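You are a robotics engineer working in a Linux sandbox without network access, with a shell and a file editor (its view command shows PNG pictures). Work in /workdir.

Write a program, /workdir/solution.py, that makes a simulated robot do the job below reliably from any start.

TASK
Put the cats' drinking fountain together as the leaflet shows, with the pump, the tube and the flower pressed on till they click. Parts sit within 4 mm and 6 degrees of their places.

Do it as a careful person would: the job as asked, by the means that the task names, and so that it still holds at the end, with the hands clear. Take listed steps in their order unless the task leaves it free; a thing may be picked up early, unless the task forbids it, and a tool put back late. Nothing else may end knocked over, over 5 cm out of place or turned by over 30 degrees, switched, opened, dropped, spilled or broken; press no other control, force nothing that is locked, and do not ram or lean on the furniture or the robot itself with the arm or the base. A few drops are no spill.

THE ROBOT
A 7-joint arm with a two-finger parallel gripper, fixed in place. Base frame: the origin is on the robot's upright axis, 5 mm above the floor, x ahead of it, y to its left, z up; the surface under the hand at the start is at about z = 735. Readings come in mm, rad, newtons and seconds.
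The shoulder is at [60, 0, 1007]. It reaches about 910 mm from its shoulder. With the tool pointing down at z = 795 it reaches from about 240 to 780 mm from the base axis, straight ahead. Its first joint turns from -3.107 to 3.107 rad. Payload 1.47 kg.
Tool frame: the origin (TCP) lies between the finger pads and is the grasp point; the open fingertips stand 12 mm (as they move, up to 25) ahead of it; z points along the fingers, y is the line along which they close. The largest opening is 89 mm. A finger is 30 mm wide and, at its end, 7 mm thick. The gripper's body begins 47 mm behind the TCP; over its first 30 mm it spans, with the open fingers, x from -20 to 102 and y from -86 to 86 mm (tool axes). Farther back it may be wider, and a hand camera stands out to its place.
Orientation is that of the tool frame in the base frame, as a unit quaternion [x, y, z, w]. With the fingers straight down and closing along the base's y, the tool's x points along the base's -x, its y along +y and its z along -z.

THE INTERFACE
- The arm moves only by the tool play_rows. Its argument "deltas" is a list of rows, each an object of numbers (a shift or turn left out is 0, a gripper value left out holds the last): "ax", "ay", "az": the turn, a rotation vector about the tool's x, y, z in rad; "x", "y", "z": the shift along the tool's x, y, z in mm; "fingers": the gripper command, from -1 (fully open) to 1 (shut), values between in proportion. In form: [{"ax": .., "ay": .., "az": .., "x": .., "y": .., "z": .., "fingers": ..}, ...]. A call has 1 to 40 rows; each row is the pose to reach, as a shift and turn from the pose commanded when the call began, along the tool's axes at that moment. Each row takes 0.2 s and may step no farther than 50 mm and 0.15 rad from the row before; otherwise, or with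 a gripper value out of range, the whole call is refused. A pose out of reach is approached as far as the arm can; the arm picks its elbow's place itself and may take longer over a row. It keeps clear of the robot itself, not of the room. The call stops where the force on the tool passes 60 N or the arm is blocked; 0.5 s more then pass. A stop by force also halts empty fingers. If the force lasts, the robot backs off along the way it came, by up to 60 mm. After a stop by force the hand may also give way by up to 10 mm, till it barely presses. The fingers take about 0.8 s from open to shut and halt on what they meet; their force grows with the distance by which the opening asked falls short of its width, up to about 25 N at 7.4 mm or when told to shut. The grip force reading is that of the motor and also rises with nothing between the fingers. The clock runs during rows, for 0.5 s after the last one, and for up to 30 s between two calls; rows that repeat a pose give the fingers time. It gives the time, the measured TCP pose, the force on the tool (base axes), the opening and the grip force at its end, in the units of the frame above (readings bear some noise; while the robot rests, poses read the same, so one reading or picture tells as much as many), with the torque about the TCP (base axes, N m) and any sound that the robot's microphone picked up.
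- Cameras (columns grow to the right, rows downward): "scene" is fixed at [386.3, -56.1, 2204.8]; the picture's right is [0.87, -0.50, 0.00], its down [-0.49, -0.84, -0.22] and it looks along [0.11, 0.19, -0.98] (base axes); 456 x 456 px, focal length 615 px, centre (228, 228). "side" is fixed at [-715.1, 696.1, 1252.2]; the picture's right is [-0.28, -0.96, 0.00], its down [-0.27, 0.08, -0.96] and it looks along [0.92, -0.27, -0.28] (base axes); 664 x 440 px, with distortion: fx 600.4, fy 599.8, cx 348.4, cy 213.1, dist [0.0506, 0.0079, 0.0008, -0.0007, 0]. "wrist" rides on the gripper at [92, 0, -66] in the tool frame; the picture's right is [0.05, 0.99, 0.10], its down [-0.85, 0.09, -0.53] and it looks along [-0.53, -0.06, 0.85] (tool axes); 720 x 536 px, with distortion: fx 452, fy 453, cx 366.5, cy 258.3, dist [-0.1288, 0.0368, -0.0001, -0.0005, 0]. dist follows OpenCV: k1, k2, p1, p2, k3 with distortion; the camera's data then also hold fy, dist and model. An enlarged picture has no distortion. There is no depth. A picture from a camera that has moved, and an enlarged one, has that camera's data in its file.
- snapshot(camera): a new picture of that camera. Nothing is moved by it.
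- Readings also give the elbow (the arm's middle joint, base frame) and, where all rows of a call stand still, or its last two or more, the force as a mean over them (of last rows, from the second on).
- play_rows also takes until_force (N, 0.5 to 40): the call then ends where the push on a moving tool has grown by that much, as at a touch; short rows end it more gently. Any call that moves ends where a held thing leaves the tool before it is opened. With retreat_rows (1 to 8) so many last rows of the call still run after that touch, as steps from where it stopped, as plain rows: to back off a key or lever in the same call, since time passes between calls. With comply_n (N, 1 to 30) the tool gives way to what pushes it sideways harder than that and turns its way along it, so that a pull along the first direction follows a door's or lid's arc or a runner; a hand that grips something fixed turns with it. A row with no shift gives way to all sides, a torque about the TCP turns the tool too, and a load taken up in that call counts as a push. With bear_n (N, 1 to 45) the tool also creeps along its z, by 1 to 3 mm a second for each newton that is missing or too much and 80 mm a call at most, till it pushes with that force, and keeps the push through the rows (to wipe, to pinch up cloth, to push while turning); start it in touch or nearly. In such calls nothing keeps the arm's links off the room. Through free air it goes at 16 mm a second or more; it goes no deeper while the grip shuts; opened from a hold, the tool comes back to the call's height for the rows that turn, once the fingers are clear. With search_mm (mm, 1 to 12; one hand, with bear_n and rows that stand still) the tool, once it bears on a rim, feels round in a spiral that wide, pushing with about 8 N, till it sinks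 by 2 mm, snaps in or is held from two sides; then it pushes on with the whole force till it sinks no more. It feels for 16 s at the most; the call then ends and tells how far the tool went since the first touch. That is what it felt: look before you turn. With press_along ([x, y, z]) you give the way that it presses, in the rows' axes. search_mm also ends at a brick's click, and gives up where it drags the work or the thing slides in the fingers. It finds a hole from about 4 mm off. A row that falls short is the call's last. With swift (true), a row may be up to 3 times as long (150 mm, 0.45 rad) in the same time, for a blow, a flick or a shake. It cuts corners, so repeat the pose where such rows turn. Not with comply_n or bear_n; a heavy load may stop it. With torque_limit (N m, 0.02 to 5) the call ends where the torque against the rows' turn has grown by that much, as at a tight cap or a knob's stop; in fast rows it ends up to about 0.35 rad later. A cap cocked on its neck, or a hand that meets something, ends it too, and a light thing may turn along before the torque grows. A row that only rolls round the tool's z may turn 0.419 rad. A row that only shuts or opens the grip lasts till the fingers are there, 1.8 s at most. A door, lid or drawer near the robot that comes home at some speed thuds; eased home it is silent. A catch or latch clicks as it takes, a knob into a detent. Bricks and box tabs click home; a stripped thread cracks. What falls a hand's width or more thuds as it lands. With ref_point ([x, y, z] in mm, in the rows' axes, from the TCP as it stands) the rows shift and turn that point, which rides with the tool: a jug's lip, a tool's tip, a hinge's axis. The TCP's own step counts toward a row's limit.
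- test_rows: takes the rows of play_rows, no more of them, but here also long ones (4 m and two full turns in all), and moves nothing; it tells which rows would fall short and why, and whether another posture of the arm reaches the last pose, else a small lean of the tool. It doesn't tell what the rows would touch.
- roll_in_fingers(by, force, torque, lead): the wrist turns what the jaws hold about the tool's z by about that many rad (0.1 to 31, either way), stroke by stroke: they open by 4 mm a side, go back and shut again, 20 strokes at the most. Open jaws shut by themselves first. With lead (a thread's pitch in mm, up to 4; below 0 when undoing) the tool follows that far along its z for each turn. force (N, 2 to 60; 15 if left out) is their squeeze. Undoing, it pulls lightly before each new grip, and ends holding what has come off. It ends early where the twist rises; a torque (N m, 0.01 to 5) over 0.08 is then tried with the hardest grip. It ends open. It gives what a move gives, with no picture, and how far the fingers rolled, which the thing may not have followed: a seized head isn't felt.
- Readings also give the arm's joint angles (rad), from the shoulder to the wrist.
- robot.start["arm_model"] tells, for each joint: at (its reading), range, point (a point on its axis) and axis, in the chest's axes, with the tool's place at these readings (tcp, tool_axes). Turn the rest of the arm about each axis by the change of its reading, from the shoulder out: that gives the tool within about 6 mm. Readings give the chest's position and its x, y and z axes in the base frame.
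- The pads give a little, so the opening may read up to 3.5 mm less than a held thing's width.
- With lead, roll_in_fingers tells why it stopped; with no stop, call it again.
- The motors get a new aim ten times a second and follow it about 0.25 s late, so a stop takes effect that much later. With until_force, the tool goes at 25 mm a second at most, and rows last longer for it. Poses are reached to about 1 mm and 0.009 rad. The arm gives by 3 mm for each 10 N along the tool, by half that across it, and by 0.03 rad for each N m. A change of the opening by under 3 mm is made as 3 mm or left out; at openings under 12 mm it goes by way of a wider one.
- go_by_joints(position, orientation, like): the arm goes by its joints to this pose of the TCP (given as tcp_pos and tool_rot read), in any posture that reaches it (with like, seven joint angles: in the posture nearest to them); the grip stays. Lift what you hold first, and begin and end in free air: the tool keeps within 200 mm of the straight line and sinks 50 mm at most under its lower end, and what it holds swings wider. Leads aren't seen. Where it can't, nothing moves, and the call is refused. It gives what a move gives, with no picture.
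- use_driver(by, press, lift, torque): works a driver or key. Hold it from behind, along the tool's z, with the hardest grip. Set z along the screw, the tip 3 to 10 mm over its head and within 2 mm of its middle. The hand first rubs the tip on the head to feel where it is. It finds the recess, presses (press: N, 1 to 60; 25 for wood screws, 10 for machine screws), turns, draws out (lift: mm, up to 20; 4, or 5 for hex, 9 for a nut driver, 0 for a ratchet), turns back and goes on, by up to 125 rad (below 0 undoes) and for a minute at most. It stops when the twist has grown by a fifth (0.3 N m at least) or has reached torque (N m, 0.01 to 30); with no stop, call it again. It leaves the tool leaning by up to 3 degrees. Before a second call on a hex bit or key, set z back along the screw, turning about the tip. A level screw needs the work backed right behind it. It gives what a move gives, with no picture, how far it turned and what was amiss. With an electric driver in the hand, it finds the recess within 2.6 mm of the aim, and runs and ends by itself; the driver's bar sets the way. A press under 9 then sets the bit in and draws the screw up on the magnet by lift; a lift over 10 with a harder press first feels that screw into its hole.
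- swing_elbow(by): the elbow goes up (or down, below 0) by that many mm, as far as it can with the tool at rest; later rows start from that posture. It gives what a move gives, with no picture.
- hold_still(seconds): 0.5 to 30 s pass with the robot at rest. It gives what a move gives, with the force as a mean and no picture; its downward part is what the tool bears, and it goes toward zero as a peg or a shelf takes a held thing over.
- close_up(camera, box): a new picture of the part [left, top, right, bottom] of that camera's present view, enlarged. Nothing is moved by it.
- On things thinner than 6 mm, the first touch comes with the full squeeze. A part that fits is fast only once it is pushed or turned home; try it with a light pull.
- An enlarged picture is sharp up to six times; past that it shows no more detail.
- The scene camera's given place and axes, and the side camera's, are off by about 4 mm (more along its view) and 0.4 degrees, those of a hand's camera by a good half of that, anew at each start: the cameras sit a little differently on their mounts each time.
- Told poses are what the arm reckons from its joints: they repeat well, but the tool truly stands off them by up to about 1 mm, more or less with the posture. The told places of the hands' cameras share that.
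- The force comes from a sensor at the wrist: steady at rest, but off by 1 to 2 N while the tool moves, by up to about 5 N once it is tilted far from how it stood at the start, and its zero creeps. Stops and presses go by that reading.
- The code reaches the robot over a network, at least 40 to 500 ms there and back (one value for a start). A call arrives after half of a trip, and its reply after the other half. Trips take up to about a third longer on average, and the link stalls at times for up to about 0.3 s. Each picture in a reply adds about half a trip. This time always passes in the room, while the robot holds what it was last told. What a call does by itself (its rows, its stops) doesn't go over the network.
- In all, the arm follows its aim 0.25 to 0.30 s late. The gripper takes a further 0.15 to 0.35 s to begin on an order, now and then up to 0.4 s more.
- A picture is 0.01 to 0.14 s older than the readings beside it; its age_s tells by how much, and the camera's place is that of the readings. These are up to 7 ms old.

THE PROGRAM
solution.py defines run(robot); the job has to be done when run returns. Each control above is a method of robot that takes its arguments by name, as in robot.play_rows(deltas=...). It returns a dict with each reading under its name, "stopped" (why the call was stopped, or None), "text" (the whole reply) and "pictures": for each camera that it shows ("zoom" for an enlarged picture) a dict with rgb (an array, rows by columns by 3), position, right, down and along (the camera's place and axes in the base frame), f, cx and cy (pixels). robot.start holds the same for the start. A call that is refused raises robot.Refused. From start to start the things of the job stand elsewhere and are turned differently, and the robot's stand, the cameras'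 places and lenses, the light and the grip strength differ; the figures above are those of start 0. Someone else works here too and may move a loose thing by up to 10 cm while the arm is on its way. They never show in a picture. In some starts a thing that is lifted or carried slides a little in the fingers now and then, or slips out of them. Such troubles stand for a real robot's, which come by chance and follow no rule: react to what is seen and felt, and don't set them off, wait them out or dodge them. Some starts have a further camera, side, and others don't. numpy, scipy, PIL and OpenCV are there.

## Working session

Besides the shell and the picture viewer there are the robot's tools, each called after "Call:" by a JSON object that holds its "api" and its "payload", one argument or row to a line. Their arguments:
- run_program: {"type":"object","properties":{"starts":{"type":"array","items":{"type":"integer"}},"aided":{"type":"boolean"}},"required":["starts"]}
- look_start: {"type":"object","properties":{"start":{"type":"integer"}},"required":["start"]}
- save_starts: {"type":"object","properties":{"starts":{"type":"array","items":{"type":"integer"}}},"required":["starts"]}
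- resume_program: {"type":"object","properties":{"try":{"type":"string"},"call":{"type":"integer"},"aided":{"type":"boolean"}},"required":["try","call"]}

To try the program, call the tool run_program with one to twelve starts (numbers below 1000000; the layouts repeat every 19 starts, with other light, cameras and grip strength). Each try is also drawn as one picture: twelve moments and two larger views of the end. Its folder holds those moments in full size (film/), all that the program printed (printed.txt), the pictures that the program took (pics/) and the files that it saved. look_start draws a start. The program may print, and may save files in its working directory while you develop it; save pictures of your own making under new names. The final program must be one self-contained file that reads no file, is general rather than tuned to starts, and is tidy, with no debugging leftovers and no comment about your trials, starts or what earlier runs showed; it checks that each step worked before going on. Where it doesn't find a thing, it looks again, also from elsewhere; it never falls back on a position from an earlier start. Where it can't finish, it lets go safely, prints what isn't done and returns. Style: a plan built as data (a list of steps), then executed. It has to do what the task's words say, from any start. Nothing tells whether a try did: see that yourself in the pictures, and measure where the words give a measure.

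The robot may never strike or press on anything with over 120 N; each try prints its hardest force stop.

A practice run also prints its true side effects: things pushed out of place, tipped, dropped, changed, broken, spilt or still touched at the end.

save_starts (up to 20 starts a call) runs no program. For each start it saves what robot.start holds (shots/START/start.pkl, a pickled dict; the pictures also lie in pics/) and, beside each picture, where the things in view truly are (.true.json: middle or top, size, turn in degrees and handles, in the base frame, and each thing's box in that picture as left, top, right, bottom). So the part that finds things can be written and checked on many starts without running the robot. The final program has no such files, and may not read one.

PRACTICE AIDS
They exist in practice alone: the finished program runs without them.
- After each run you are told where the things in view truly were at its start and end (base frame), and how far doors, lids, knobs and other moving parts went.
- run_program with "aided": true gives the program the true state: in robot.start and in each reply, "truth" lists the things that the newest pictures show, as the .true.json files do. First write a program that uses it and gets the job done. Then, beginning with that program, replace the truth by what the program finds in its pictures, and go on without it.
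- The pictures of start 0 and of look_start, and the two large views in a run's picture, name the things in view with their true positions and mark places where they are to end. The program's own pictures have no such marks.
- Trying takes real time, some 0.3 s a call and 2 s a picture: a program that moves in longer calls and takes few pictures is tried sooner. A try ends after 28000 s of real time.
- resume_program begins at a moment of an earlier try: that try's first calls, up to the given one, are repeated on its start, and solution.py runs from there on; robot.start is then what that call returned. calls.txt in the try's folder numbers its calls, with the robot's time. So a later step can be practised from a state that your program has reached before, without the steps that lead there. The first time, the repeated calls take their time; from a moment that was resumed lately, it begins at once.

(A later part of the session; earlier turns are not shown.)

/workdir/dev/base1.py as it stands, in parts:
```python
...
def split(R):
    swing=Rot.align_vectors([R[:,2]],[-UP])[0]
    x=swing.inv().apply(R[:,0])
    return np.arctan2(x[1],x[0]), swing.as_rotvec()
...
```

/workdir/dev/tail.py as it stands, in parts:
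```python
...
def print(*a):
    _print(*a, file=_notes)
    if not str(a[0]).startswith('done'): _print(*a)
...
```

```bash
cd /workdir && cat src/80_job.py dev/tail.py dev/build.py
```

```text
# ---------------------------------------------------------------------------- the job


@dataclass
class Seat:
    height: float       # over the table
    guided: float       # how far above the seat a part may be let go
    guide: str = None   # the part that shows where the seat is, past the held one
    push: float = 5.0   # the force, in N, with which a part is lowered


SEATS = {"pump": Seat(8, 4, "bowl"), "sponge": Seat(14, 26, "pump", push=10), "tube": Seat(38, 8, "pump"),
         "basket": Seat(46, 12), "filter": Seat(50.6, 2.5, "basket"), "dish": Seat(72.5, 3.5),
         "flower": Seat(111, 7, "tube")}
CLICKING = ("pump", "tube", "flower")
CLICK_TRAVEL, HARDEST_PRESS = 2.0, 50.0
BOWL_FLOOR = 8.0
FEELING_ROUND = np.vstack([np.zeros((1, 3)), 1.3 * heading(around(6)), 2.6 * heading(around(6) + 0.5)])


class Fountain(Handler):
    """The steps of the job."""

    def __init__(self, robot):
        super().__init__(robot)
        self.clicks_explained = 0

    def seated(self, kind):
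        return [part for part in self.parts if part.kind == kind and part.seated]

    def is_over_bowl(self, part):
        return part.pose is not None and np.linalg.norm((part.place - self.bowl.place) * FLAT) < self.bowl.extent

    def measure_bowl(self):
        """Finds the table's height by touch, then the parts' size and the cameras' errors."""
        bowl = self.bowl
        self.survey(bowl)
        if bowl.pose is None or fit_size(self.view_of(bowl.place, distance=270, lean=0.5), bowl, 35) < 0.25:
            raise Trouble("the bowl was not found")
        self.table += self.touch_down([apply(bowl.pose, bowl.scale * (BOWL_FLOOR * UP + 52 * heading(azimuth(bowl.place) + side)))
                                       for side in (1.8, -1.8)], 25)
        bowl.pose = touched = shift(*self.on_table(bowl.place))
        views = [self.view_of(bowl.place, side, 250, lean) for side, lean in ((2.0, 0), (0, 0), (-2.0, 0), (0, 0.5))]
        fit_size(views[-1], bowl, 8)
        if level_gap(bowl.pose, touched) > 7 or not self.calibrate_on(bowl, views):
            raise Trouble("the views of the bowl do not agree")
        bowl.seated = True
        scene = self.scene_view()
        self.scene_error = (bowl.pose - best_fit([scene], bowl, [bowl.pose], 35, keep=1)[1])[:3, 3]
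        scene.pose = shift(*self.scene_error) @ scene.told
        self.spot(scene, self.centre, self.parts[1:])
        feet = np.vstack([apply(part.pose, part.hull)[:, :2] for part in self.known()])
        self.worktop = cv2.convexHull(np.float32(feet))

    def find_fountain(self):
        """Checks where the bowl stands and, if it was moved, follows with all that is in it."""
        top = (self.seated("dish") or [self.bowl])[0]
        rims = [top] + [replace(dish, pose=shift(*top.pose[:3, 3] + SEATS["dish"].height * dish.scale * UP))
                        for dish in self.known(top) if dish.kind == "dish" and self.is_over_bowl(dish)]
        for side in (0, 1.5, -1.5):
            view = self.view_of(top.place, side, 360, lean=0.25)
            for rim in rims:
                guesses = [shift(*cell) @ rim.pose for cell in grid_of(105)[::14, ::14].reshape(-1, 3)]
                quality, pose = best_fit([view], rim, guesses, 19)
                moved = shift(*(pose - rim.pose)[:3, 3])
                note("fountain", rim.kind, quality, moved[:3, 3])
                if quality > 0.45:
                    for part in list(filter(self.is_over_bowl, self.known())):
                        part.pose = moved @ part.pose
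                    return

    def seats_for(self, part):
        """The poses in which the part may be seated, each with a cost."""
        lift = SEATS[part.kind].height * part.scale * UP
        if part.kind == "filter":
            basket = self.seated("basket")[0].pose
            halves = [shift(*self.on_table(basket[:3, 3]) + lift) @ turn(0, 0, direction(basket[:, 0]) + yaw)
                      for yaw in around(2)]
            return [(0, half) for half in halves
                    if all(half[:3, 1] @ other.pose[:3, 1] < 0 for other in self.seated("filter"))]
        post = (self.seated("tube") or self.seated("pump") or [self.bowl])[0]
        place = self.on_table(post.place) + lift
        return [(np.sin(yaw) ** 2 * (part.kind == "basket"), shift(*place) @ turn(0, 0, azimuth(place) + yaw))
                for yaw in around(24)]

    def put_in(self, kind):
        """Takes a part of the kind and lowers it into its seat."""
        part = next(part for part in self.parts if part.kind == kind and not part.seated)
        if self.is_over_bowl(part) and self.sits_right(part):
            return
        for _ in range(4):
            self.locate(part)
            if self.is_over_bowl(part) and self.sits_right(part):
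                return
            _, grip = self.choose_grip(part, part.pose, self.seats_for(part))
            if grip:
                break
            self.rearrange(part, self.seats_for(part))
        else:
            raise Trouble(f"the {kind} does not lie so that it can be put in")
        note("grip", kind, _, grip.tool[:3, 3], "lean", np.pi - tilt_of(part.pose @ grip.tool), np.pi - tilt_of(grip.tool))
        self.take(part, grip)
        self.lower_into(part, self.line_up(part))
        self.let_go()
        if not self.sits_right(part):
            raise Trouble(f"the {kind} does not sit right")

    def line_up(self, part):
        """Checks where the seat is, brings the held part over it and checks that too; gives the seat."""
        for guide in self.seated(SEATS[part.kind].guide):
            seat = self.choose_goal(self.seats_for(part))
            camera_side = direction((seat @ inverse(self.held))[:, 0]) - azimuth(guide.place)
            view = self.view_of(guide.place, camera_side, 190)
            self.watch_load(view)
            quality, pose = best_fit([view], guide, twists(guide, guide.pose), 3, others=self.known(guide) + [part], keep=20)
            note("guide", guide.kind, quality, (pose - guide.pose)[:3, 3], rotation_vector(pose @ inverse(guide.pose)))
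            if quality < 0.45:
                raise Trouble("the bowl is not where it was")
            guide.pose = pose
        self.travel(self.aloft(self.choose_goal(self.seats_for(part)) @ inverse(self.held)))
        self.watch_load(self.view())
        seat = self.choose_goal(self.seats_for(part))
        self.travel(self.aloft(seat @ inverse(self.held)))
        return seat

    def lower_into(self, part, seat):
        """Lowers the held part, feeling round for the seat if it lands on an edge."""
        tool = seat @ inverse(self.held)
        for offset in FEELING_ROUND:
            goal = shift(*offset) @ tool
            self.arm.move(raised(goal, (self.arm.aim - goal)[2, 3]))
            self.arm.feel(raised(goal, -4), SEATS[part.kind].push)
            note("lowered", part.kind, offset, (self.arm.pose - tool)[:3, 3], self.arm.force, self.arm.clicks)
            if (self.arm.pose - tool)[2, 3] < SEATS[part.kind].guided * part.scale:
                return
            self.arm.move(raised(self.arm.aim, 3))
        raise Trouble(f"the {part.kind} did not sink into its seat")

    def sits_right(self, part):
        """Looks from two sides whether the part sits in a seat, and notes it as seated if so."""
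        seat = min((seat for _, seat in self.seats_for(part)), key=lambda seat: difference(seat, part.pose)[1])
        views = [self.view_of(apply(seat, part.middle), side, 200 + 0.5 * part.shape.radius) for side in (-1.4, 1.4)]
        landmark = replace(part, kind="filter's tab") if part.kind == "filter" else part
        guesses = twists(part, seat) + [raised(seat, 4)]
        quality, pose = best_fit(views, landmark, guesses, 4, SPATIAL, self.known(part), keep=20)
        levelled = shift(*apply(pose, part.middle)) @ turn(0, 0, direction(pose[:, 0])) @ shift(*-part.middle)
        proud = (levelled - seat)[2, 3]
        note("inspect", part.kind, quality, (levelled - seat)[:3, 3], tilt_of(pose))
        leeway = 2.5 + CLICK_TRAVEL * (part.kind in CLICKING and not part.seated)
        if quality < 0.5 or level_gap(levelled, seat) > 5 or proud > leeway or tilt_of(pose) > 0.08:
            return False
        part.pose, part.seated = raised(levelled, -proud), True
        for post in self.seated("tube"):
            quality, pose = best_fit(views, post, [post.pose], 3, others=self.known(post))
            note("post", quality, (pose - post.pose)[:3, 3])
            if quality > 0.6:
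                post.pose = pose
        return True

    def press_home(self, kind):
        """Presses on the part's top, harder and harder, till it clicks."""
        part = self.seated(kind)[0]
        if self.arm.clicks == self.clicks_explained:
            proud = self.touch_down([apply(part.pose, 2 * part.middle) + CLICK_TRAVEL * UP], 7) + CLICK_TRAVEL
            note("top", proud)
            for _ in range(20):
                if self.arm.clicks > self.clicks_explained or self.arm.force[2] > HARDEST_PRESS:
                    break
                self.arm.play([shift(*self.arm.force * FLAT / 8 - 2.5 * UP) @ self.arm.aim] * 2)
                note("  press", self.arm.force, self.arm.pose[2, 3], self.arm.aim[2, 3])
            self.rise()
            if self.arm.clicks == self.clicks_explained and proud > CLICK_TRAVEL / 2:
                raise Trouble(f"the {kind} did not click")
        if not self.sits_right(part):
            raise Trouble(f"the {kind} does not sit right after pressing")
        self.clicks_explained = self.arm.clicks

    def recover(self, trouble):
        """After a step went wrong: frees the hand and checks where the bowl stands."""
        if self.load and isinstance(trouble, Slipped):
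            self.let_go()
        self.rise()
        if self.bowl.seated:
            self.find_fountain()
        if self.load:
            self.put_down()

    def give_up(self, trouble):
        """Lets go of the load as gently as can be and withdraws."""
        with suppress(Trouble):
            self.recover(trouble)
        with suppress(Trouble):
            if self.load:
                self.arm.feel(raised(self.arm.aim, self.table - self.arm.aim[2, 3]), step=5)
                self.let_go()
            self.park()


@dataclass
class Step:
    goal: str
    action: Callable
    arguments: tuple = ()


PLAN = [
    Step("find the parts and measure the bowl", Fountain.measure_bowl),
    Step("set the pump in the bowl", Fountain.put_in, ("pump",)),
    Step("press the pump till it clicks", Fountain.press_home, ("pump",)),
    Step("slip the sponge over the pump", Fountain.put_in, ("sponge",)),
    Step("set the tube on the pump", Fountain.put_in, ("tube",)),
    Step("press the tube till it clicks", Fountain.press_home, ("tube",)),
    Step("lower the basket over the tube", Fountain.put_in, ("basket",)),
    Step("lay the first filter in the basket", Fountain.put_in, ("filter",)),
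    Step("lay the second filter in the basket", Fountain.put_in, ("filter",)),
    Step("lower the dish over the tube", Fountain.put_in, ("dish",)),
    Step("set the flower on the tube", Fountain.put_in, ("flower",)),
    Step("press the flower till it clicks", Fountain.press_home, ("flower",)),
    Step("take the hand away", Fountain.park),
]
ATTEMPTS = 8


def carry_out(step, fountain):
    """Tries the step till it works; gives the last trouble if it never does."""
    trouble = None
    for _ in range(ATTEMPTS):
        try:
            if trouble:
                fountain.recover(trouble)
            step.action(fountain, *step.arguments)
            return None
        except Trouble as error:
            trouble = error
            print("trouble:", trouble)
    return trouble


def run(robot):
    fountain = Fountain(robot)
    for index, step in enumerate(PLAN):
        trouble = carry_out(step, fountain)
        if trouble:
            fountain.give_up(trouble)
            print("not done:", "; ".join(left.goal for left in PLAN[index:]))
            return
        print("done:", step.goal)


# ---- development wrapper
import pickle, time, traceback
np.set_printoptions(suppress=True, precision=3, linewidth=200)
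_notes = open('notes.txt', 'w')
_print = print
def print(*a):
    _print(*a, file=_notes)
    if not str(a[0]).startswith('done'): _print(*a)
def note(*a):
    _print("   ", *[round(float(x), 2) if isinstance(x, (float, np.floating)) else np.round(x, 1 if np.abs(x).max() > 1 else 2) if isinstance(x, (np.ndarray, list)) else x for x in a], file=_notes)
class _Spy:
    def __init__(s, robot):
        s._r = robot; s.start = robot.start; s.Refused = robot.Refused; s.log = []; s.last = robot.start; s.n = 0; s.heard = []; s.peak = 0
    def __getattr__(s, name):
        f = getattr(s._r, name)
        def call(**kw):
            r = f(**kw); s.n += 1
            if 'tcp_pos' in r: s.last = r; s.peak = max(s.peak, np.linalg.norm(r['wrist_force']))
            if r.get('heard'): note('#%d t%.1f HEARD' % (s.n, r['t']), r['heard']); s.heard.append(r['heard'])
            if r.get('stopped') and 'as much as was asked' not in r['stopped']: print('#%d t%.1f STOP' % (s.n, r['t']), r['stopped'][:200], r['tcp_pos'], r['gripper_width'])
            if 'joint angles' in r and abs(r['joint angles'][2]) > 1.0: note('#%d ELBOW' % s.n, r['joint angles'])
            for cam, pic in (r.get('pictures') or {}).items():
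                s.log.append(dict(n=s.n, cam=cam, pic={k: v for k, v in pic.items() if k != 'rgb'}, png=cv2.imencode('.jpg', pic['rgb'], [1, 97])[1], reading={k: v for k, v in s.last.items() if k not in ('pictures', 'text')}, truth=r.get('truth'),
                                  err=_job.camera_error, table=_job.table, parts=[dict(kind=p.kind, pose=p.pose, scale=p.scale, seated=p.seated) for p in _job.parts], held=_job.held if _job.load else None))
                note('#%d t%.1f pic %s' % (s.n, s.last['t'], cam))
            return r
        return call
_init = Fountain.__init__
def _new(self, robot):
    global _job
    _job = self; _init(self, robot)
Fountain.__init__ = _new
_lower = Fountain.lower_into
def _sab(self, part, seat):
    key = id(part)
    if part.kind in SABOTAGE and key not in _dropped:
        _dropped.add(key)
        rng = np.random.default_rng(int(abs(self.arm.pose[:3, 3]).sum() * 10) + SEED)
        off = rng.uniform(0, 85) * heading(rng.uniform(0, 6.28))
        self.arm.move(shift(*off) @ self.arm.aim); self.arm.grip(self.grip.opening); self.arm.play([self.arm.aim] * 5)
        print('SABOTAGE', part.kind, off.round())
        raise Slipped('sabotage')
    _lower(self, part, seat)
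_dropped = set()
Fountain.lower_into = _sab
_run = run
def run(robot):
    spy = _Spy(robot); t = time.process_time()
    try: _run(spy)
    except Exception: print(traceback.format_exc()[-900:])
    print('END seated', sum(p.seated for p in _job.parts), 'heard', *spy.heard, 'peak %.0f N' % spy.peak, 'cpu', round(time.process_time() - t))
    pickle.dump(spy.log, open('log.pkl', 'wb')); _notes.close()
import glob,sys,re
s=''.join(open(f).read() for f in sorted(glob.glob('/workdir/src/*.py')))
if 'final' in sys.argv: s=re.sub(r'(?m)^ *note\(.*\n','',s)
else: s+=open('/workdir/dev/tail.py').read()+'SABOTAGE=%r\nSEED=%s\n'%((sys.argv+[''])[1].split(','),(sys.argv+['0','0'])[2])
open('/workdir/solution.py','w').write(s); compile(s,'solution.py','exec'); print(len(s.split('\n')),'lines')
```

```bash
cd /workdir && python3 dev/build.py && ls runs | tail -12 && cat runs/021_start13/notes.txt | cut -c1-170 | grep -v "pic wrist" | head -120
```

```text
1654 lines
018_start5
018_start7
018_start8
018_start9
019_start7
020_start15
021_start11
021_start12
021_start13
021_start14
021_start16
021_start17
    #2 t7.3 pic scene
    spot bowl 0.72 [589.8 244.7 774. ]
    spot dish 0.86 [881.8  54.  751.1]
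    spot basket 0.91 [448.7 631.  749.1]
    spot filter 0.78 [319.7 375.9 748.1]
    spot filter 0.67 [765.9 -55.4 748.1]
    spot flower 0.67 [508.1 472.5 748.6]
    spot sponge 0.51 [451.  175.1 747.1]
    spot pump 0.7 [629.3  47.4 757.1]
    spot tube 0.73 [763.6 209.7 745.7]
    calibrated 734.22 0.9971 [-0.6  2.5  0.6] [0.84 0.88 0.88 0.81]
    #19 t55.8 pic scene
    spot dish 0.87 [874.4  46.6 750.2]
    spot basket 0.89 [441.2 623.6 748.2]
    spot filter 0.79 [309.7 368.5 747.2]
    spot filter 0.68 [756.  -65.4 747.2]
    spot flower 0.65 [498.2 465.1 747.7]
    spot sponge 0.51 [441.  165.1 746.2]
    spot pump 0.7 [619.4  40.  756.2]
    spot tube 0.74 [753.7 202.3 744.9]
done: find the parts and measure the bowl
    locate pump 0.93 [618.6  38.2 734.2] 0.0
    grip pump 0.97 [ 0.   0.  37.4] lean 0.0 0.0
    confirm pump 0.93 [ 0.25 -0.04  0.  ]
    confirm pump 0.94 [ 0.2  -0.24  0.  ]
    calibrated 734.22 1.0009 [-0.9  2.7 -0.5] [0.93 0.95]
    gripped pump 44.0 43.87 28.1 80.9 [619.3  38.5 771.7]
    in hand 0.96 0.72 [-0.9  -0.31 -0.12] [ 0.   -0.01 -0.  ]
    in hand 0.93 0.91 [-0.14  0.15  0.18] [-0.  0. -0.]
    guide bowl 0.83 [-0.16  0.12  0.  ] [ 0.  0. -0.]
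    in hand 0.92 0.52 [0.05 0.42 0.57] [-0.   -0.01  0.  ]
SABOTAGE pump [14. 23.  0.]
trouble: sabotage
    fountain bowl 0.95 [-0.04 -0.2   0.  ]
    inspect pump 0.45 [ 3.  -3.7  3.7] 0.05
    locate pump 0.58 [604.9 251.3 734.2] 0.0
    hunt pump 0.93 [609.2 256.6 768.2] 11.63 at [590.6 254.7 734.2]
    inspect pump 0.45 [ 3.6 -3.8 -0.1] 0.07
    grip pump 2.15 [-4.8  4.8 40.1] lean 0.2 0.4
    confirm pump 0.93 [-0.32  0.03  0.  ]
    confirm pump 0.96 [0.21 0.07 0.  ]
    gripped pump 43.5 44.04 27.9 164.7 [606.8 254.8 787. ]
    in hand 0.93 0.78 [ 0.38  0.31 -0.13] [0. 0. 0.]
    in hand 0.9 0.66 [ 0.01 -0.36  0.01] [-0.01 -0.   -0.  ]
    guide bowl 0.85 [0.07 0.32 0.  ] [ 0.  0. -0.]
    in hand 0.97 0.54 [-0.51  0.56  0.28] [ 0. -0.  0.]
    lowered pump [0. 0. 0.] [0.3 0.3 1.3] [-0.3 -0.6  1.2] 0
    inspect pump 0.9 [0.4 0.1 1.4] 0.0
done: set the pump in the bowl
    top 1.27
      press [ 0.1 -0.3  3.1] 811.8 809.3
      press [-1.4 -0.8  7.7] 811.5 806.8
    #99 t211.7 HEARD snap
      press [-3.5 -1.5 10.4] 810.6 804.3
    inspect pump 0.89 [-0.36 -0.3   0.23] 0.0
done: press the pump till it clicks
    locate sponge 0.95 [441.6 165.2 734.2] 0.0
    grip sponge 1.06 [ 0.  -0.  27.2] lean 0.0 0.0
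    confirm sponge 0.97 [0.25 0.08 0.  ]
    confirm sponge 0.98 [-0.26 -0.19  0.  ]
    calibrated 734.22 0.9999 [-1.1  3.1 -0.2] [0.99 0.97]
    gripped sponge 50.0 58.05 7.8 245.6 [442.1 165.2 762.8]
    in hand 0.95 0.38 [ 1.  -0.3  1.3] [-0.    0.    0.02]
    in hand 0.92 0.56 [0.33 0.37 0.18] [0.01 0.01 0.02]
    guide pump 0.9 [-0.09  0.07  0.  ] [0. 0. 0.]
    in hand 0.9 0.67 [-0.09  0.4  -0.38] [-0.    0.    0.02]
SABOTAGE sponge [ -6. -11.   0.]
trouble: sabotage
    fountain bowl 0.94 [ 0.12 -0.31  0.  ]
    inspect sponge 0.55 [-1.1  1.  -1.3] 0.02
done: slip the sponge over the pump
    locate tube 0.87 [737.2 163.  746.8] 1.62
    rearrange tube 264 False True
    confirm tube 0.95 [ 0.41 -0.08  0.  ]
    confirm tube 0.85 [-0.1  -0.15  0.  ]
    gripped tube 18.0 18.0 27.9 307.1 [761.4 225.3 764.1]
    in hand 0.91 0.74 [ 2.1  0.2 -1.5] [ 0.    0.02 -0.01]
    in hand 0.91 0.63 [ 0.1  0.1 -1.1] [-0.   -0.01  0.  ]
    locate tube 0.9 [597.5  90.7 746.8] 1.62
    grip tube 3.62 [-21.5  -0.   75.2] lean 0.8 0.82
    confirm tube 0.88 [ 0.62 -0.51  0.  ]
    confirm tube 0.89 [-0.41  0.17  0.  ]
    gripped tube 17.7 18.0 27.9 356.4 [635.3  24.1 764.9]
    in hand 0.91 0.43 [-0.04  0.8   0.35] [-0.  0.  0.]
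    in hand 0.94 0.92 [-0.34 -0.12  0.4 ] [-0.   -0.01  0.  ]
    guide pump 0.54 [0.5 4.1 0. ] [ 0.  0. -0.]
    in hand 0.95 0.88 [-0.01 -0.21  0.16] [ 0.    0.01 -0.  ]
SABOTAGE tube [-37. -25.   0.]
trouble: sabotage
    fountain bowl 0.95 [-0.05 -0.06  0.  ]
    inspect tube 0.51 [1.1 3.9 4.5] 0.02
    post 0.48 [ 0.2 -1.1  0. ]
done: set the tube on the pump
trouble: the fingertips did not touch where they should
    fountain bowl 0.94 [-0.07 -0.26  0.  ]
trouble: the fingertips did not touch where they should
    fountain bowl 0.95 [-0.04  0.06  0.  ]
trouble: the fingertips did not touch where they should
    fountain bowl 0.95 [-0.01 -0.    0.  ]
trouble: the fingertips did not touch where they should
    fountain bowl 0.93 [-0.08  0.38  0.  ]
trouble: the fingertips did not touch where they should
    fountain bowl 0.93 [-0.05 -0.13  0.  ]
trouble: the fingertips did not touch where they should
    fountain bowl 0.95 [0.4  0.08 0.  ]
trouble: the fingertips did not touch where they should
    fountain bowl 0.94 [-0.11  0.08  0.  ]
trouble: the fingertips did not touch where they should
    fountain bowl 0.92 [-0.15 -0.11  0.  ]
not done: press the tube till it clicks; lower the basket over the tube; lay the first filter in the basket; lay the second filter in the basket; lower the dish over the 
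END seated 4 heard snap peak 11 N cpu 56
```

```bash
cd /workdir && cat dev/pics.py dev/lib.py dev/ed.py dev/exp.py; cat dev/t5.py; grep -h inspect runs/021_*/notes.txt | awk '{print $2,$3}' | sort | tr '\n' ';'
```

```text
from lib import *
def load(run):
    L=pickle.load(open(f'/workdir/runs/{run}/log.pkl','rb'))
    for l in L: l['pic']['rgb']=cv2.imdecode(l['png'],1)
    return {l['n']:l for l in L}
def view(l,err=np.eye(4)):
    r=l['reading']; T=shift(*r['tcp_pos'])@turn(*Rotation.from_quat(r['tool_rot']).as_rotvec())
    return View(l['pic'],l.get('err',err),T,r['gripper_width']) if l['cam']=='wrist' else View(l['pic'])
if __name__=='__main__':
    ims=[]
    for a in sys.argv[2:]:
        run,ns=a.split(':'); L=load(run.replace('/','_start'))
        for n in ns.split(','):
            n=int(n); n=sorted(L)[n] if n<0 else n
            ims.append(label(L[n]['pic']['rgb'],f'{run} {n}'))
    w=int(sys.argv[1]); sheet([cv2.resize(i,(int(i.shape[1]*w*.744/i.shape[0]),int(w*.744)),interpolation=cv2.INTER_AREA) for i in ims],'pics/a.png',max(1,1900//w))
import glob, pickle, sys, time, numpy as np
sys.path.insert(0,'/workdir/dev')
from sheet import sheet
for f in sorted(glob.glob('/workdir/src/*.py')): exec(compile(open(f).read(),f,'exec'),globals())
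np.set_printoptions(suppress=True, precision=2, linewidth=200)
KIND={'bowl':'bowl','sleeve':'sponge','basket':'basket','filter':'filter','dish':'dish','pump':'pump','tube':'tube','spout':'flower','leaflet':'leaflet'}
def kind(t): return KIND[t['name'].split()[-1]]
def true_part(t,s,Z=None):
    k=kind(t); p=Part(k,scale=s); y=np.radians(t['yaw'])
    R=turn(0,0,y)@turn(0,np.radians(92.6 if t['tilt']==93 else t['tilt']),0)
    m=p.middle.copy()
    if k=='filter': m[1]=42.65*s
    p.pose=shift(*t['centre'])@R@shift(*-m)
    if Z is not None: p.pose[2,3]=Z+(12.7*s if t['tilt']>80 else 0)
    return p
def draw(view,items,crop=True,size=400):
    im=view.rgb.astype(np.uint8); P=[]
    for part,pose,others in items: P.append(visible_edges(view,part,pose,others)[1])
    P=np.vstack(P)
    if crop and len(P):
        c=(P.min(0)+P.max(0))/2; h=(P.max(0)-P.min(0)).max()/2*1.15+4
    else: c=view.size/2; h=view.size.max()/2
    k=size/2/h
    im=cv2.warpAffine(im,np.array([[k,0,size/2-k*c[0]],[0,k,size/2-k*c[1]]]),(size,size),flags=cv2.INTER_CUBIC)
    for u in (P-c)*k+size/2: cv2.circle(im,tuple(np.int32(u*16)),14,(255,0,0),-1,cv2.LINE_AA,4)
    return im
def label(im,s):
    im=np.ascontiguousarray(im); cv2.putText(im,s,(3,14),0,.45,(0,0,0),3); cv2.putText(im,s,(3,14),0,.45,(255,255,0),1); return im
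import glob
def sub(old,new,n=1):
    hits=[f for f in sorted(glob.glob('/workdir/src/*.py'))+['/workdir/dev/tail.py'] if old in open(f).read()]
    assert len(hits)==1,(hits,old)
    s=open(hits[0]).read(); assert s.count(old)==n,(s.count(old),old)
    open(hits[0],'w').write(s.replace(old,new))
def between(a,b,new):
    hits=[f for f in sorted(glob.glob('/workdir/src/*.py'))+['/workdir/dev/tail.py'] if a in open(f).read()]
    assert len(hits)==1,(hits,a)
    s=open(hits[0]).read(); assert s.count(a)==1,a; i=s.index(a); j=s.index(b,i+1) if b else len(s)
    open(hits[0],'w').write(s[:i]+new+s[j:])
import glob,sys
s=''.join(open(f).read() for f in sorted(glob.glob('/workdir/src/*.py')))
s+="\nnp.set_printoptions(suppress=True, precision=1, linewidth=200)\ndef note(*a): pass\n"+sys.stdin.read()
open('/workdir/solution.py','w').write(s)
# basket guide fits and filter inspect fits against truth
from pics import *
import re,itertools
def parts_of(l): return [Part(p['kind'],p['pose'],p['scale'],p['seated']) for p in l['parts']]
def tabv(half_width,height,sp):
    return np.vstack([line((-11, TAB_Y + k * half_width, height), (11, TAB_Y + k * half_width, height),sp) for k in (-1, 1)]+ [line((k * 14, TAB_Y - 4, height), (k * 14, TAB_Y + 4, height),sp) for k in (-1, 1)])
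E0=SHAPES['filter'].edges
VAR=[E0,[half_moon(10.6),half_moon(.8)[::2],tabv(5.8,25.7,.8)],[tabv(5.8,25.7,.8)]]
for d in sorted(glob.glob('runs/01[45]_*')):
    L=load(d[5:]); N=open(d+'/notes.txt').read().split('\n'); ns=[]
    for ln in N:
        m=re.match(r' *#(\d+) .* pic wrist',ln)
        if m: ns.append(int(m[1]))
        if 'guide basket' in ln:
            SHAPES['filter'].edges=E0
            l=L[ns[-1]]; P=parts_of(l); v=view(l); b=P[2]; t=[t for t in l['truth'] if kind(t)=='basket'][0]
            f=[p for p in P if p.kind=='filter' and not p.seated][0]; f.pose=v.tool@l['held']
            oth=[p for p in P if p is not b and p.pose is not None]; out=[]
            for g,k in (([b.pose],6),([b.pose@turn(0,0,a) for a in np.arange(-.12,.121,.02)],20)):
                q,p=best_fit([v],b,g,2,others=oth,keep=k); out+=[round(q,2),(p[:2,3]-t['centre'][:2]).round(1),round((np.degrees(direction(p[:,0]))-t['yaw']+90)%180-90,1),'|']
            print(d[5:],'basket',*out)
        if 'inspect filter' in ln:
            l=L[ns[-1]]; P=parts_of(l); V=[view(L[n]) for n in ns[-2:]]; f=[p for p in P if p.kind=='filter' and not p.seated][0]
            t=min([t for t in l['truth'] if kind(t)=='filter'],key=lambda t:np.linalg.norm(t['centre']-f.place)); oth=[p for p in P if p is not f and p.pose is not None]
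            g=f.pose.copy(); g[2,3]=l['table']+50.6*f.scale; out=[]
            for e in VAR:
                SHAPES['filter'].edges=e
                q,p=best_fit(V,f,[g,raised(g,5)],3,SPATIAL,oth); out+=[round(q,2),(apply(p,f.middle*[1,42.65/42,1])-t['centre']).round(1),round(np.degrees(tilt_of(p))),'|']
            print(d[5:],'   filter tilt',t['tilt'],*out)
basket 0.3;basket 0.42;basket 0.49;basket 0.7;basket 0.78;basket 0.89;dish 0.34;dish 0.43;dish 0.88;filter 0.31;filter 0.32;filter 0.33;filter 0.33;filter 0.33;filter 0.33;filter 0.33;filter 0.34;filter 0.37;filter 0.41;filter 0.98;filter 0.98;filter 0.99;filter 0.99;filter 1.0;filter 1.0;filter 1.0;filter 1.0;filter 1.0;flower 0.22;flower 0.23;flower 0.8;flower 0.82;pump 0.37;pump 0.4;pump 0.41;pump 0.41;pump 0.42;pump 0.42;pump 0.42;pump 0.43;pump 0.43;pump 0.43;pump 0.44;pump 0.44;pump 0.44;pump 0.44;pump 0.44;pump 0.45;pump 0.45;pump 0.45;pump 0.45;pump 0.45;pump 0.46;pump 0.46;pump 0.47;pump 0.58;pump 0.84;pump 0.84;pump 0.86;pump 0.86;pump 0.87;pump 0.88;pump 0.89;pump 0.9;pump 0.9;pump 0.91;sponge 0.43;sponge 0.44;sponge 0.45;sponge 0.45;sponge 0.45;sponge 0.45;sponge 0.46;sponge 0.46;sponge 0.46;sponge 0.46;sponge 0.48;sponge 0.49;sponge 0.5;sponge 0.5;sponge 0.51;sponge 0.55;sponge 0.93;sponge 0.94;sponge 0.95;tube 0.36;tube 0.37;tube 0.42;tube 0.44;tube 0.44;tube 0.45;tube 0.45;tube 0.46;tube 0.46;tube 0.47;tube 0.47;tube 0.48;tube 0.49;tube 0.49;tube 0.5;tube 0.51;tube 0.51;tube 0.88;tube 0.9;tube 0.91;tube 0.91;tube 0.92;tube 0.92;
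```

```bash
cd /workdir && for w in inspect guide locate confirm hunt fountain; do echo "== $w"; grep -h "^ *$w " runs/01[5-9]_*/notes.txt runs/02*/notes.txt | awk '{a[$2]=a[$2]" "$3} END{for(k in a) print k, a[k]}' | python3 -c "
import sys,numpy as np
for l in sys.stdin:
    k,*v=l.split(); v=np.array(v,float)
    print('%-8s'%k,*['%3d'%x if x else '  .' for x in np.histogram(v,np.arange(0.2,1.06,.05)-1e-6)[0]])
"; done; echo "          20  25  30  35  40  45  50  55  60  65  70  75  80  85  90  95 100"; grep -h "in hand" runs/01[5-9]_*/notes.txt runs/02*/notes.txt | awk '{print $3}' | python3 -c "
import sys,numpy as np
v=np.array(sys.stdin.read().split(),float); print('in hand ',*['%3d'%x if x else '  .' for x in np.histogram(v,np.arange(0.2,1.06,.05)-1e-6)[0]])"
```

```text
== inspect
flower     2   .   .   .   .   .   .   .   .   .   .   3   5   5   4   1   .
dish       .   .   1   .   1   .   .   .   .   .   .   .   1   7   2   .   .
basket     .   .   1   .   1   1   .   .   .   2   4   3   2   3   .   .   .
pump       .   .   .   1  14   8   .   1   .   .   .   1  10  24   5   .   .
sponge     .   .   .   4   3  10   3   1   .   .   .   .   .   .   9   7   .
tube       .   .   .   2   3   9   3   .   .   .   1   .   1  12  14   .   .
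filter     .   .   8   1   1   .   .   .   .   2   2   1   2   .   1   9  14
== guide
basket     .   .   .   .   .   .   .   .   1   .   1   1  13  10   5   .   .
pump       .   .   .   .   .   1   1   .   3   2  11   6   5   9   6   .   .
tube       .   .   .   .   .   .   .   .   .   .   1   3   4   3   .   .   .
bowl       .   .   .   .   .   .   .   .   .   .   .   9  12   5   1   1   .
== locate
flower     .   .   .   .   .   .   .   .   .   .   .   1   1   4   3   1   .
dish       .   5   2   .   .   .   .   .   .   .   .   1   1   4  10   1   .
basket     .   1   .   .   .   .   .   1   1   .   .   .   1   .  11   6   .
pump       .   .   .   .   .   .   1   7   3   3   2   .   2  16  17   .   .
sponge     1   1   6   8   6   9   5   4   1   .   .   .   .   .   1  26   .
tube       .   .   .   .   1   2   1   2   7   1   1   3   9  15   5   .   .
filter     .   3  26  17   7   2   1   2   .   .   .   .   2   2  11  16   .
== confirm
flower     .   .   .   .   .   .   .   .   1   2   3   3   .   2   5   6   .
dish       .   .   .   .   .   .   .   .   .   1   2   5  16  14   6   .   .
basket     .   .   .   .   .   .   .   2   .   1   1   1   1   6  13  12   .
pump       .   .   .   .   .   .   1   4   1   3   2   2  14  23  33   7   .
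sponge     .   .   .   .   .   .   1   .   .   .   .   .   .   1  12  48   .
tube       .   .   .   .   .   .   .   .   .   .   1   1  13  36  12   3   .
filter     .   .   .   1   4   .   1   1   2   .   4   5   4  13  18  24   .
== hunt
flower     .   .   .   .   .   .   .   .   .   .   .   1   .   .   .   .   .
dish       .   .   .   .   .   .   .   .   .   .   .   1   6   .   .   .   .
basket     .   .   1   1   .   .   .   .   .   .   1   .   .   .   .   .   .
pump       .   .   .   .   .   .   .   4   2   .   .   3   1   2   2   .   .
sponge     .   .   .   .   .   .   .   .   .   .   .   .   .   4   3   4   .
tube       .   .   .   .   .   .   .   .   .   .   .   .   9   2   .   .   .
filter     .   .   .   2   .   4  18   6   1   .   1   1   .   2   1   .   .
== fountain
dish       .   .   .   .   .   .   .   .   .   .   .   1   .   .   .   .   .
bowl       .   .   .   .   .   .   .   1   .   .   .   2   9  19  35  12   .
          20  25  30  35  40  45  50  55  60  65  70  75  80  85  90  95 100
in hand    .   1   .   .   4   .   .   .   .   .   1  35  72  97 151  91   .
```

```bash
cd /workdir && cat runs/021_start11/notes.txt | cut -c1-150 | grep -v "pic wrist\|spot\|in hand\|pic scene\|press\|calibrated" | head -130
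```

```text
done: find the parts and measure the bowl
    locate pump 0.9 [105.8 620.5 731. ] 0.0
    grip pump 0.97 [-0.   0.  38.3] lean 0.0 0.0
    confirm pump 0.93 [-0.56 -0.24  0.  ]
    confirm pump 0.14 [-2.6  3.   0. ]
trouble: the pump no longer lies where it did
    fountain bowl 0.9 [-0.7  -0.17  0.  ]
    locate pump 0.91 [ 62.8 655.1 731. ] 0.0
    grip pump 0.9 [-0.   0.  38.3] lean 0.0 0.0
    confirm pump 0.86 [-0.08 -0.69  0.  ]
    confirm pump 0.69 [ 0.3 -1.   0. ]
    gripped pump 46.0 46.65 22.8 136.7 [ 62.4 654.7 769.3]
    guide bowl 0.78 [0.64 0.32 0.  ] [0. 0. 0.]
SABOTAGE pump [-56. -32.   0.]
trouble: sabotage
    fountain bowl 0.96 [-0.02 -0.21  0.  ]
    inspect pump 0.43 [2.4 2.3 1.1] 0.01
    locate pump 0.58 [242.  554.8 754.1] 1.57
    hunt pump 0.81 [227.6 605.1 763.5] 89.72 at [222.  552.7 731. ]
    inspect pump 0.45 [ 3.4 -3.3  4.9] 0.02
    rearrange pump 144 False False
    rearrange pump 144 True False
    rearrange pump 1728 True False
    slide pump [14.5  3.9  0. ]
    locate pump 0.57 [282.1 590.1 754.1] 1.57
    hunt pump 0.58 [230.8 600.5 761. ] 147.92 at [242.9 609.6 731. ]
    inspect pump 0.44 [ 3.9 -0.5 -2.1] 0.03
    rearrange pump 144 False False
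    rearrange pump 144 True True
    confirm pump 0.53 [-2.   0.5  0. ]
    confirm pump 0.56 [ 2.7 -3.5  0. ]
trouble: the hand met something on its way to the pump
    fountain bowl 0.94 [-0.07 -0.15  0.  ]
    inspect pump 0.45 [ 4.1 -0.9  3.9] 0.04
    locate pump 0.66 [244.7 633.  754.1] 1.57
    hunt pump 0.58 [217.2 596.7 775.2] 17.81 at [230.9 598.5 731. ]
    inspect pump 0.44 [3.5 2.1 3.3] 0.03
    rearrange pump 144 False True
    confirm pump 0.57 [-0.32  0.21  0.  ]
    confirm pump 0.68 [0.13 0.45 0.  ]
trouble: the hand met something on its way to the pump
    fountain bowl 0.95 [-0.28  0.03  0.  ]
    inspect pump 0.46 [ 3.7 -3.3  5.2] 0.03
    locate pump 0.64 [218.1 603.8 754.1] 1.57
    hunt pump 0.59 [222.3 592.  754.7] 149.55 at [217.6 597.5 731. ]
    inspect pump 0.43 [ 0.6  2.  -1.2] 0.02
    rearrange pump 144 False False
    rearrange pump 144 True False
    rearrange pump 1728 True False
    slide pump [15.  0.  0.]
    locate pump 0.58 [232.9 600.8 754.1] 1.57
    hunt pump 0.64 [219.4 599.  760.1] 163.31 at [238.1 591.9 731. ]
    inspect pump 0.44 [3.2 2.7 3.4] 0.01
    rearrange pump 144 False False
    rearrange pump 144 True False
    rearrange pump 1728 True True
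    #183 ELBOW [ 0.3  0.9  1.1  1.6 -0.3  0.9 -1.8]
    confirm pump 0.6 [ 1.  -0.1  0. ]
    #185 ELBOW [ 0.3  0.9  1.1  1.6 -0.3  0.9 -1.8]
    #186 ELBOW [ 0.3  0.9  1.1  1.6 -0.3  0.9 -1.8]
    #187 ELBOW [ 0.4  1.   1.   1.6 -0.3  0.8 -1.8]
    confirm pump 0.7 [ 0.4 -1.6  0. ]
    #189 ELBOW [ 0.3  1.   1.   1.6 -0.3  0.8 -1.8]
    #190 ELBOW [ 0.3  1.   1.   1.6 -0.3  0.8 -1.8]
    #191 ELBOW [ 0.3  0.9  1.1  1.6 -0.3  0.9 -1.8]
trouble: the hand met something on its way to the pump
    #192 ELBOW [ 0.3  0.9  1.1  1.6 -0.3  0.9 -1.8]
    fountain bowl 0.95 [-0.03  0.11  0.  ]
    inspect pump 0.47 [3.3 2.  2.8] 0.02
    locate pump 0.67 [220.3 593.8 754.1] 1.57
    #205 ELBOW [ 0.7  0.7  1.   1.4 -0.6  1.4 -1.6]
    hunt pump 0.57 [228.9 600.8 765.1] 161.5 at [220.6 597.5 731. ]
    inspect pump 0.42 [ 1.2 -1.4  2.4] 0.01
    rearrange pump 144 False False
    rearrange pump 144 True False
    rearrange pump 1728 True True
    confirm pump 0.57 [-3.9 -2.5  0. ]
    confirm pump 0.57 [2.4 2.5 0. ]
trouble: the hand met something on its way to the pump
    fountain bowl 0.94 [ 0.04 -0.11  0.  ]
    inspect pump 0.44 [3.3 2.  3.6] 0.02
    locate pump 0.71 [233.2 607.6 754.1] 1.57
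    hunt pump 0.79 [230.2 601.2 763. ] 90.14 at [227.1 600.4 731. ]
    inspect pump 0.46 [ 4.1 -2.   4. ] 0.04
    rearrange pump 144 False False
    rearrange pump 144 True True
    confirm pump 0.87 [ 0.67 -0.04  0.  ]
    confirm pump 0.89 [0.39 0.04 0.  ]
    gripped pump 44.9 46.03 23.1 729.2 [243.5 606.6 784. ]
    locate pump 0.67 [120.1 587.  754.1] 1.57
    grip pump 4.47 [-7.8 -0.  36.2] lean 1.1 0.47
    confirm pump 0.77 [-0.04  0.22  0.  ]
    confirm pump 0.87 [ 0.14 -0.32  0.  ]
    gripped pump 45.6 46.03 22.9 773.3 [ 83.7 587.2 762. ]
    guide bowl 0.96 [ 0.49 -0.06  0.  ] [ 0.  0. -0.]
    lowered pump [0. 0. 0.] [0.2 0.5 1.7] [-0.4  0.4  1. ] 0
    inspect pump 0.84 [0.2 0.2 1.2] 0.0
done: set the pump in the bowl
    top 1.6
    #301 t826.0 HEARD snap
    inspect pump 0.84 [-0.2  0.4  0.3] 0.01
    locate sponge 0.99 [114.2 457.2 731. ] 0.0
    grip sponge 0.57 [-0.  -0.  27.2] lean 0.0 0.0
    confirm sponge 0.98 [0.16 0.15 0.  ]
    confirm sponge 0.95 [ 0.26 -0.04  0.  ]
    gripped sponge 49.7 60.68 1.2 860.0 [114.4 457.4 758.9]
    guide pump 0.86 [-0.04 -0.06  0.  ] [0. 0. 0.]
SABOTAGE sponge [36. -6.  0.]
trouble: sabotage
    fountain bowl 0.95 [-0.09  0.03  0.  ]
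    inspect sponge 0.45 [4.1 0.3 4. ] 0.06
    locate sponge 0.63 [322.9 571.7 761.3] 1.57
    hunt sponge 0.92 [319.1 577.9 767.9] 36.41 at [314.  578.5 731. ]
    inspect sponge 0.46 [0.7 3.7 0. ] 0.03
    grip sponge 3.13 [16.4 -2.4 34.9] lean 0.3 0.34
    confirm sponge 0.93 [ 0.16 -0.07  0.  ]
    confirm sponge 0.87 [ 0.14 -0.49  0.  ]
#364 t952.1 STOP stopped in row 1: the held thing left the tool; the commanded pose is now the measured one [319.1, 577.7, 796.2] 59.5
    gripped sponge 49.7 60.61 1.6 954.7 [319.1 577.9 796.4]
    guide pump 0.89 [ 0.23 -0.07  0.  ] [0. 0. 0.]
    lowered sponge [0. 0. 0.] [-0.93  0.69 -0.85] [-2.7  1.   5.2] 1
    inspect sponge 0.93 [ 0.28 -0.05 -0.1 ] 0.01
done: slip the sponge over the pump
    locate tube 0.85 [158.4 743.8 744.2] 1.62
    rearrange tube 312 False True
    confirm tube 0.87 [-0.04  0.04  0.  ]
    confirm tube 0.86 [ 0.06 -0.1   0.  ]
    gripped tube 18.9 18.81 23.3 1024.6 [139.1 685.  760. ]
    locate tube 0.83 [121.2 603.3 744.2] 1.62
    grip tube 3.57 [-21.5  -0.   78.2] lean 0.8 0.82
```

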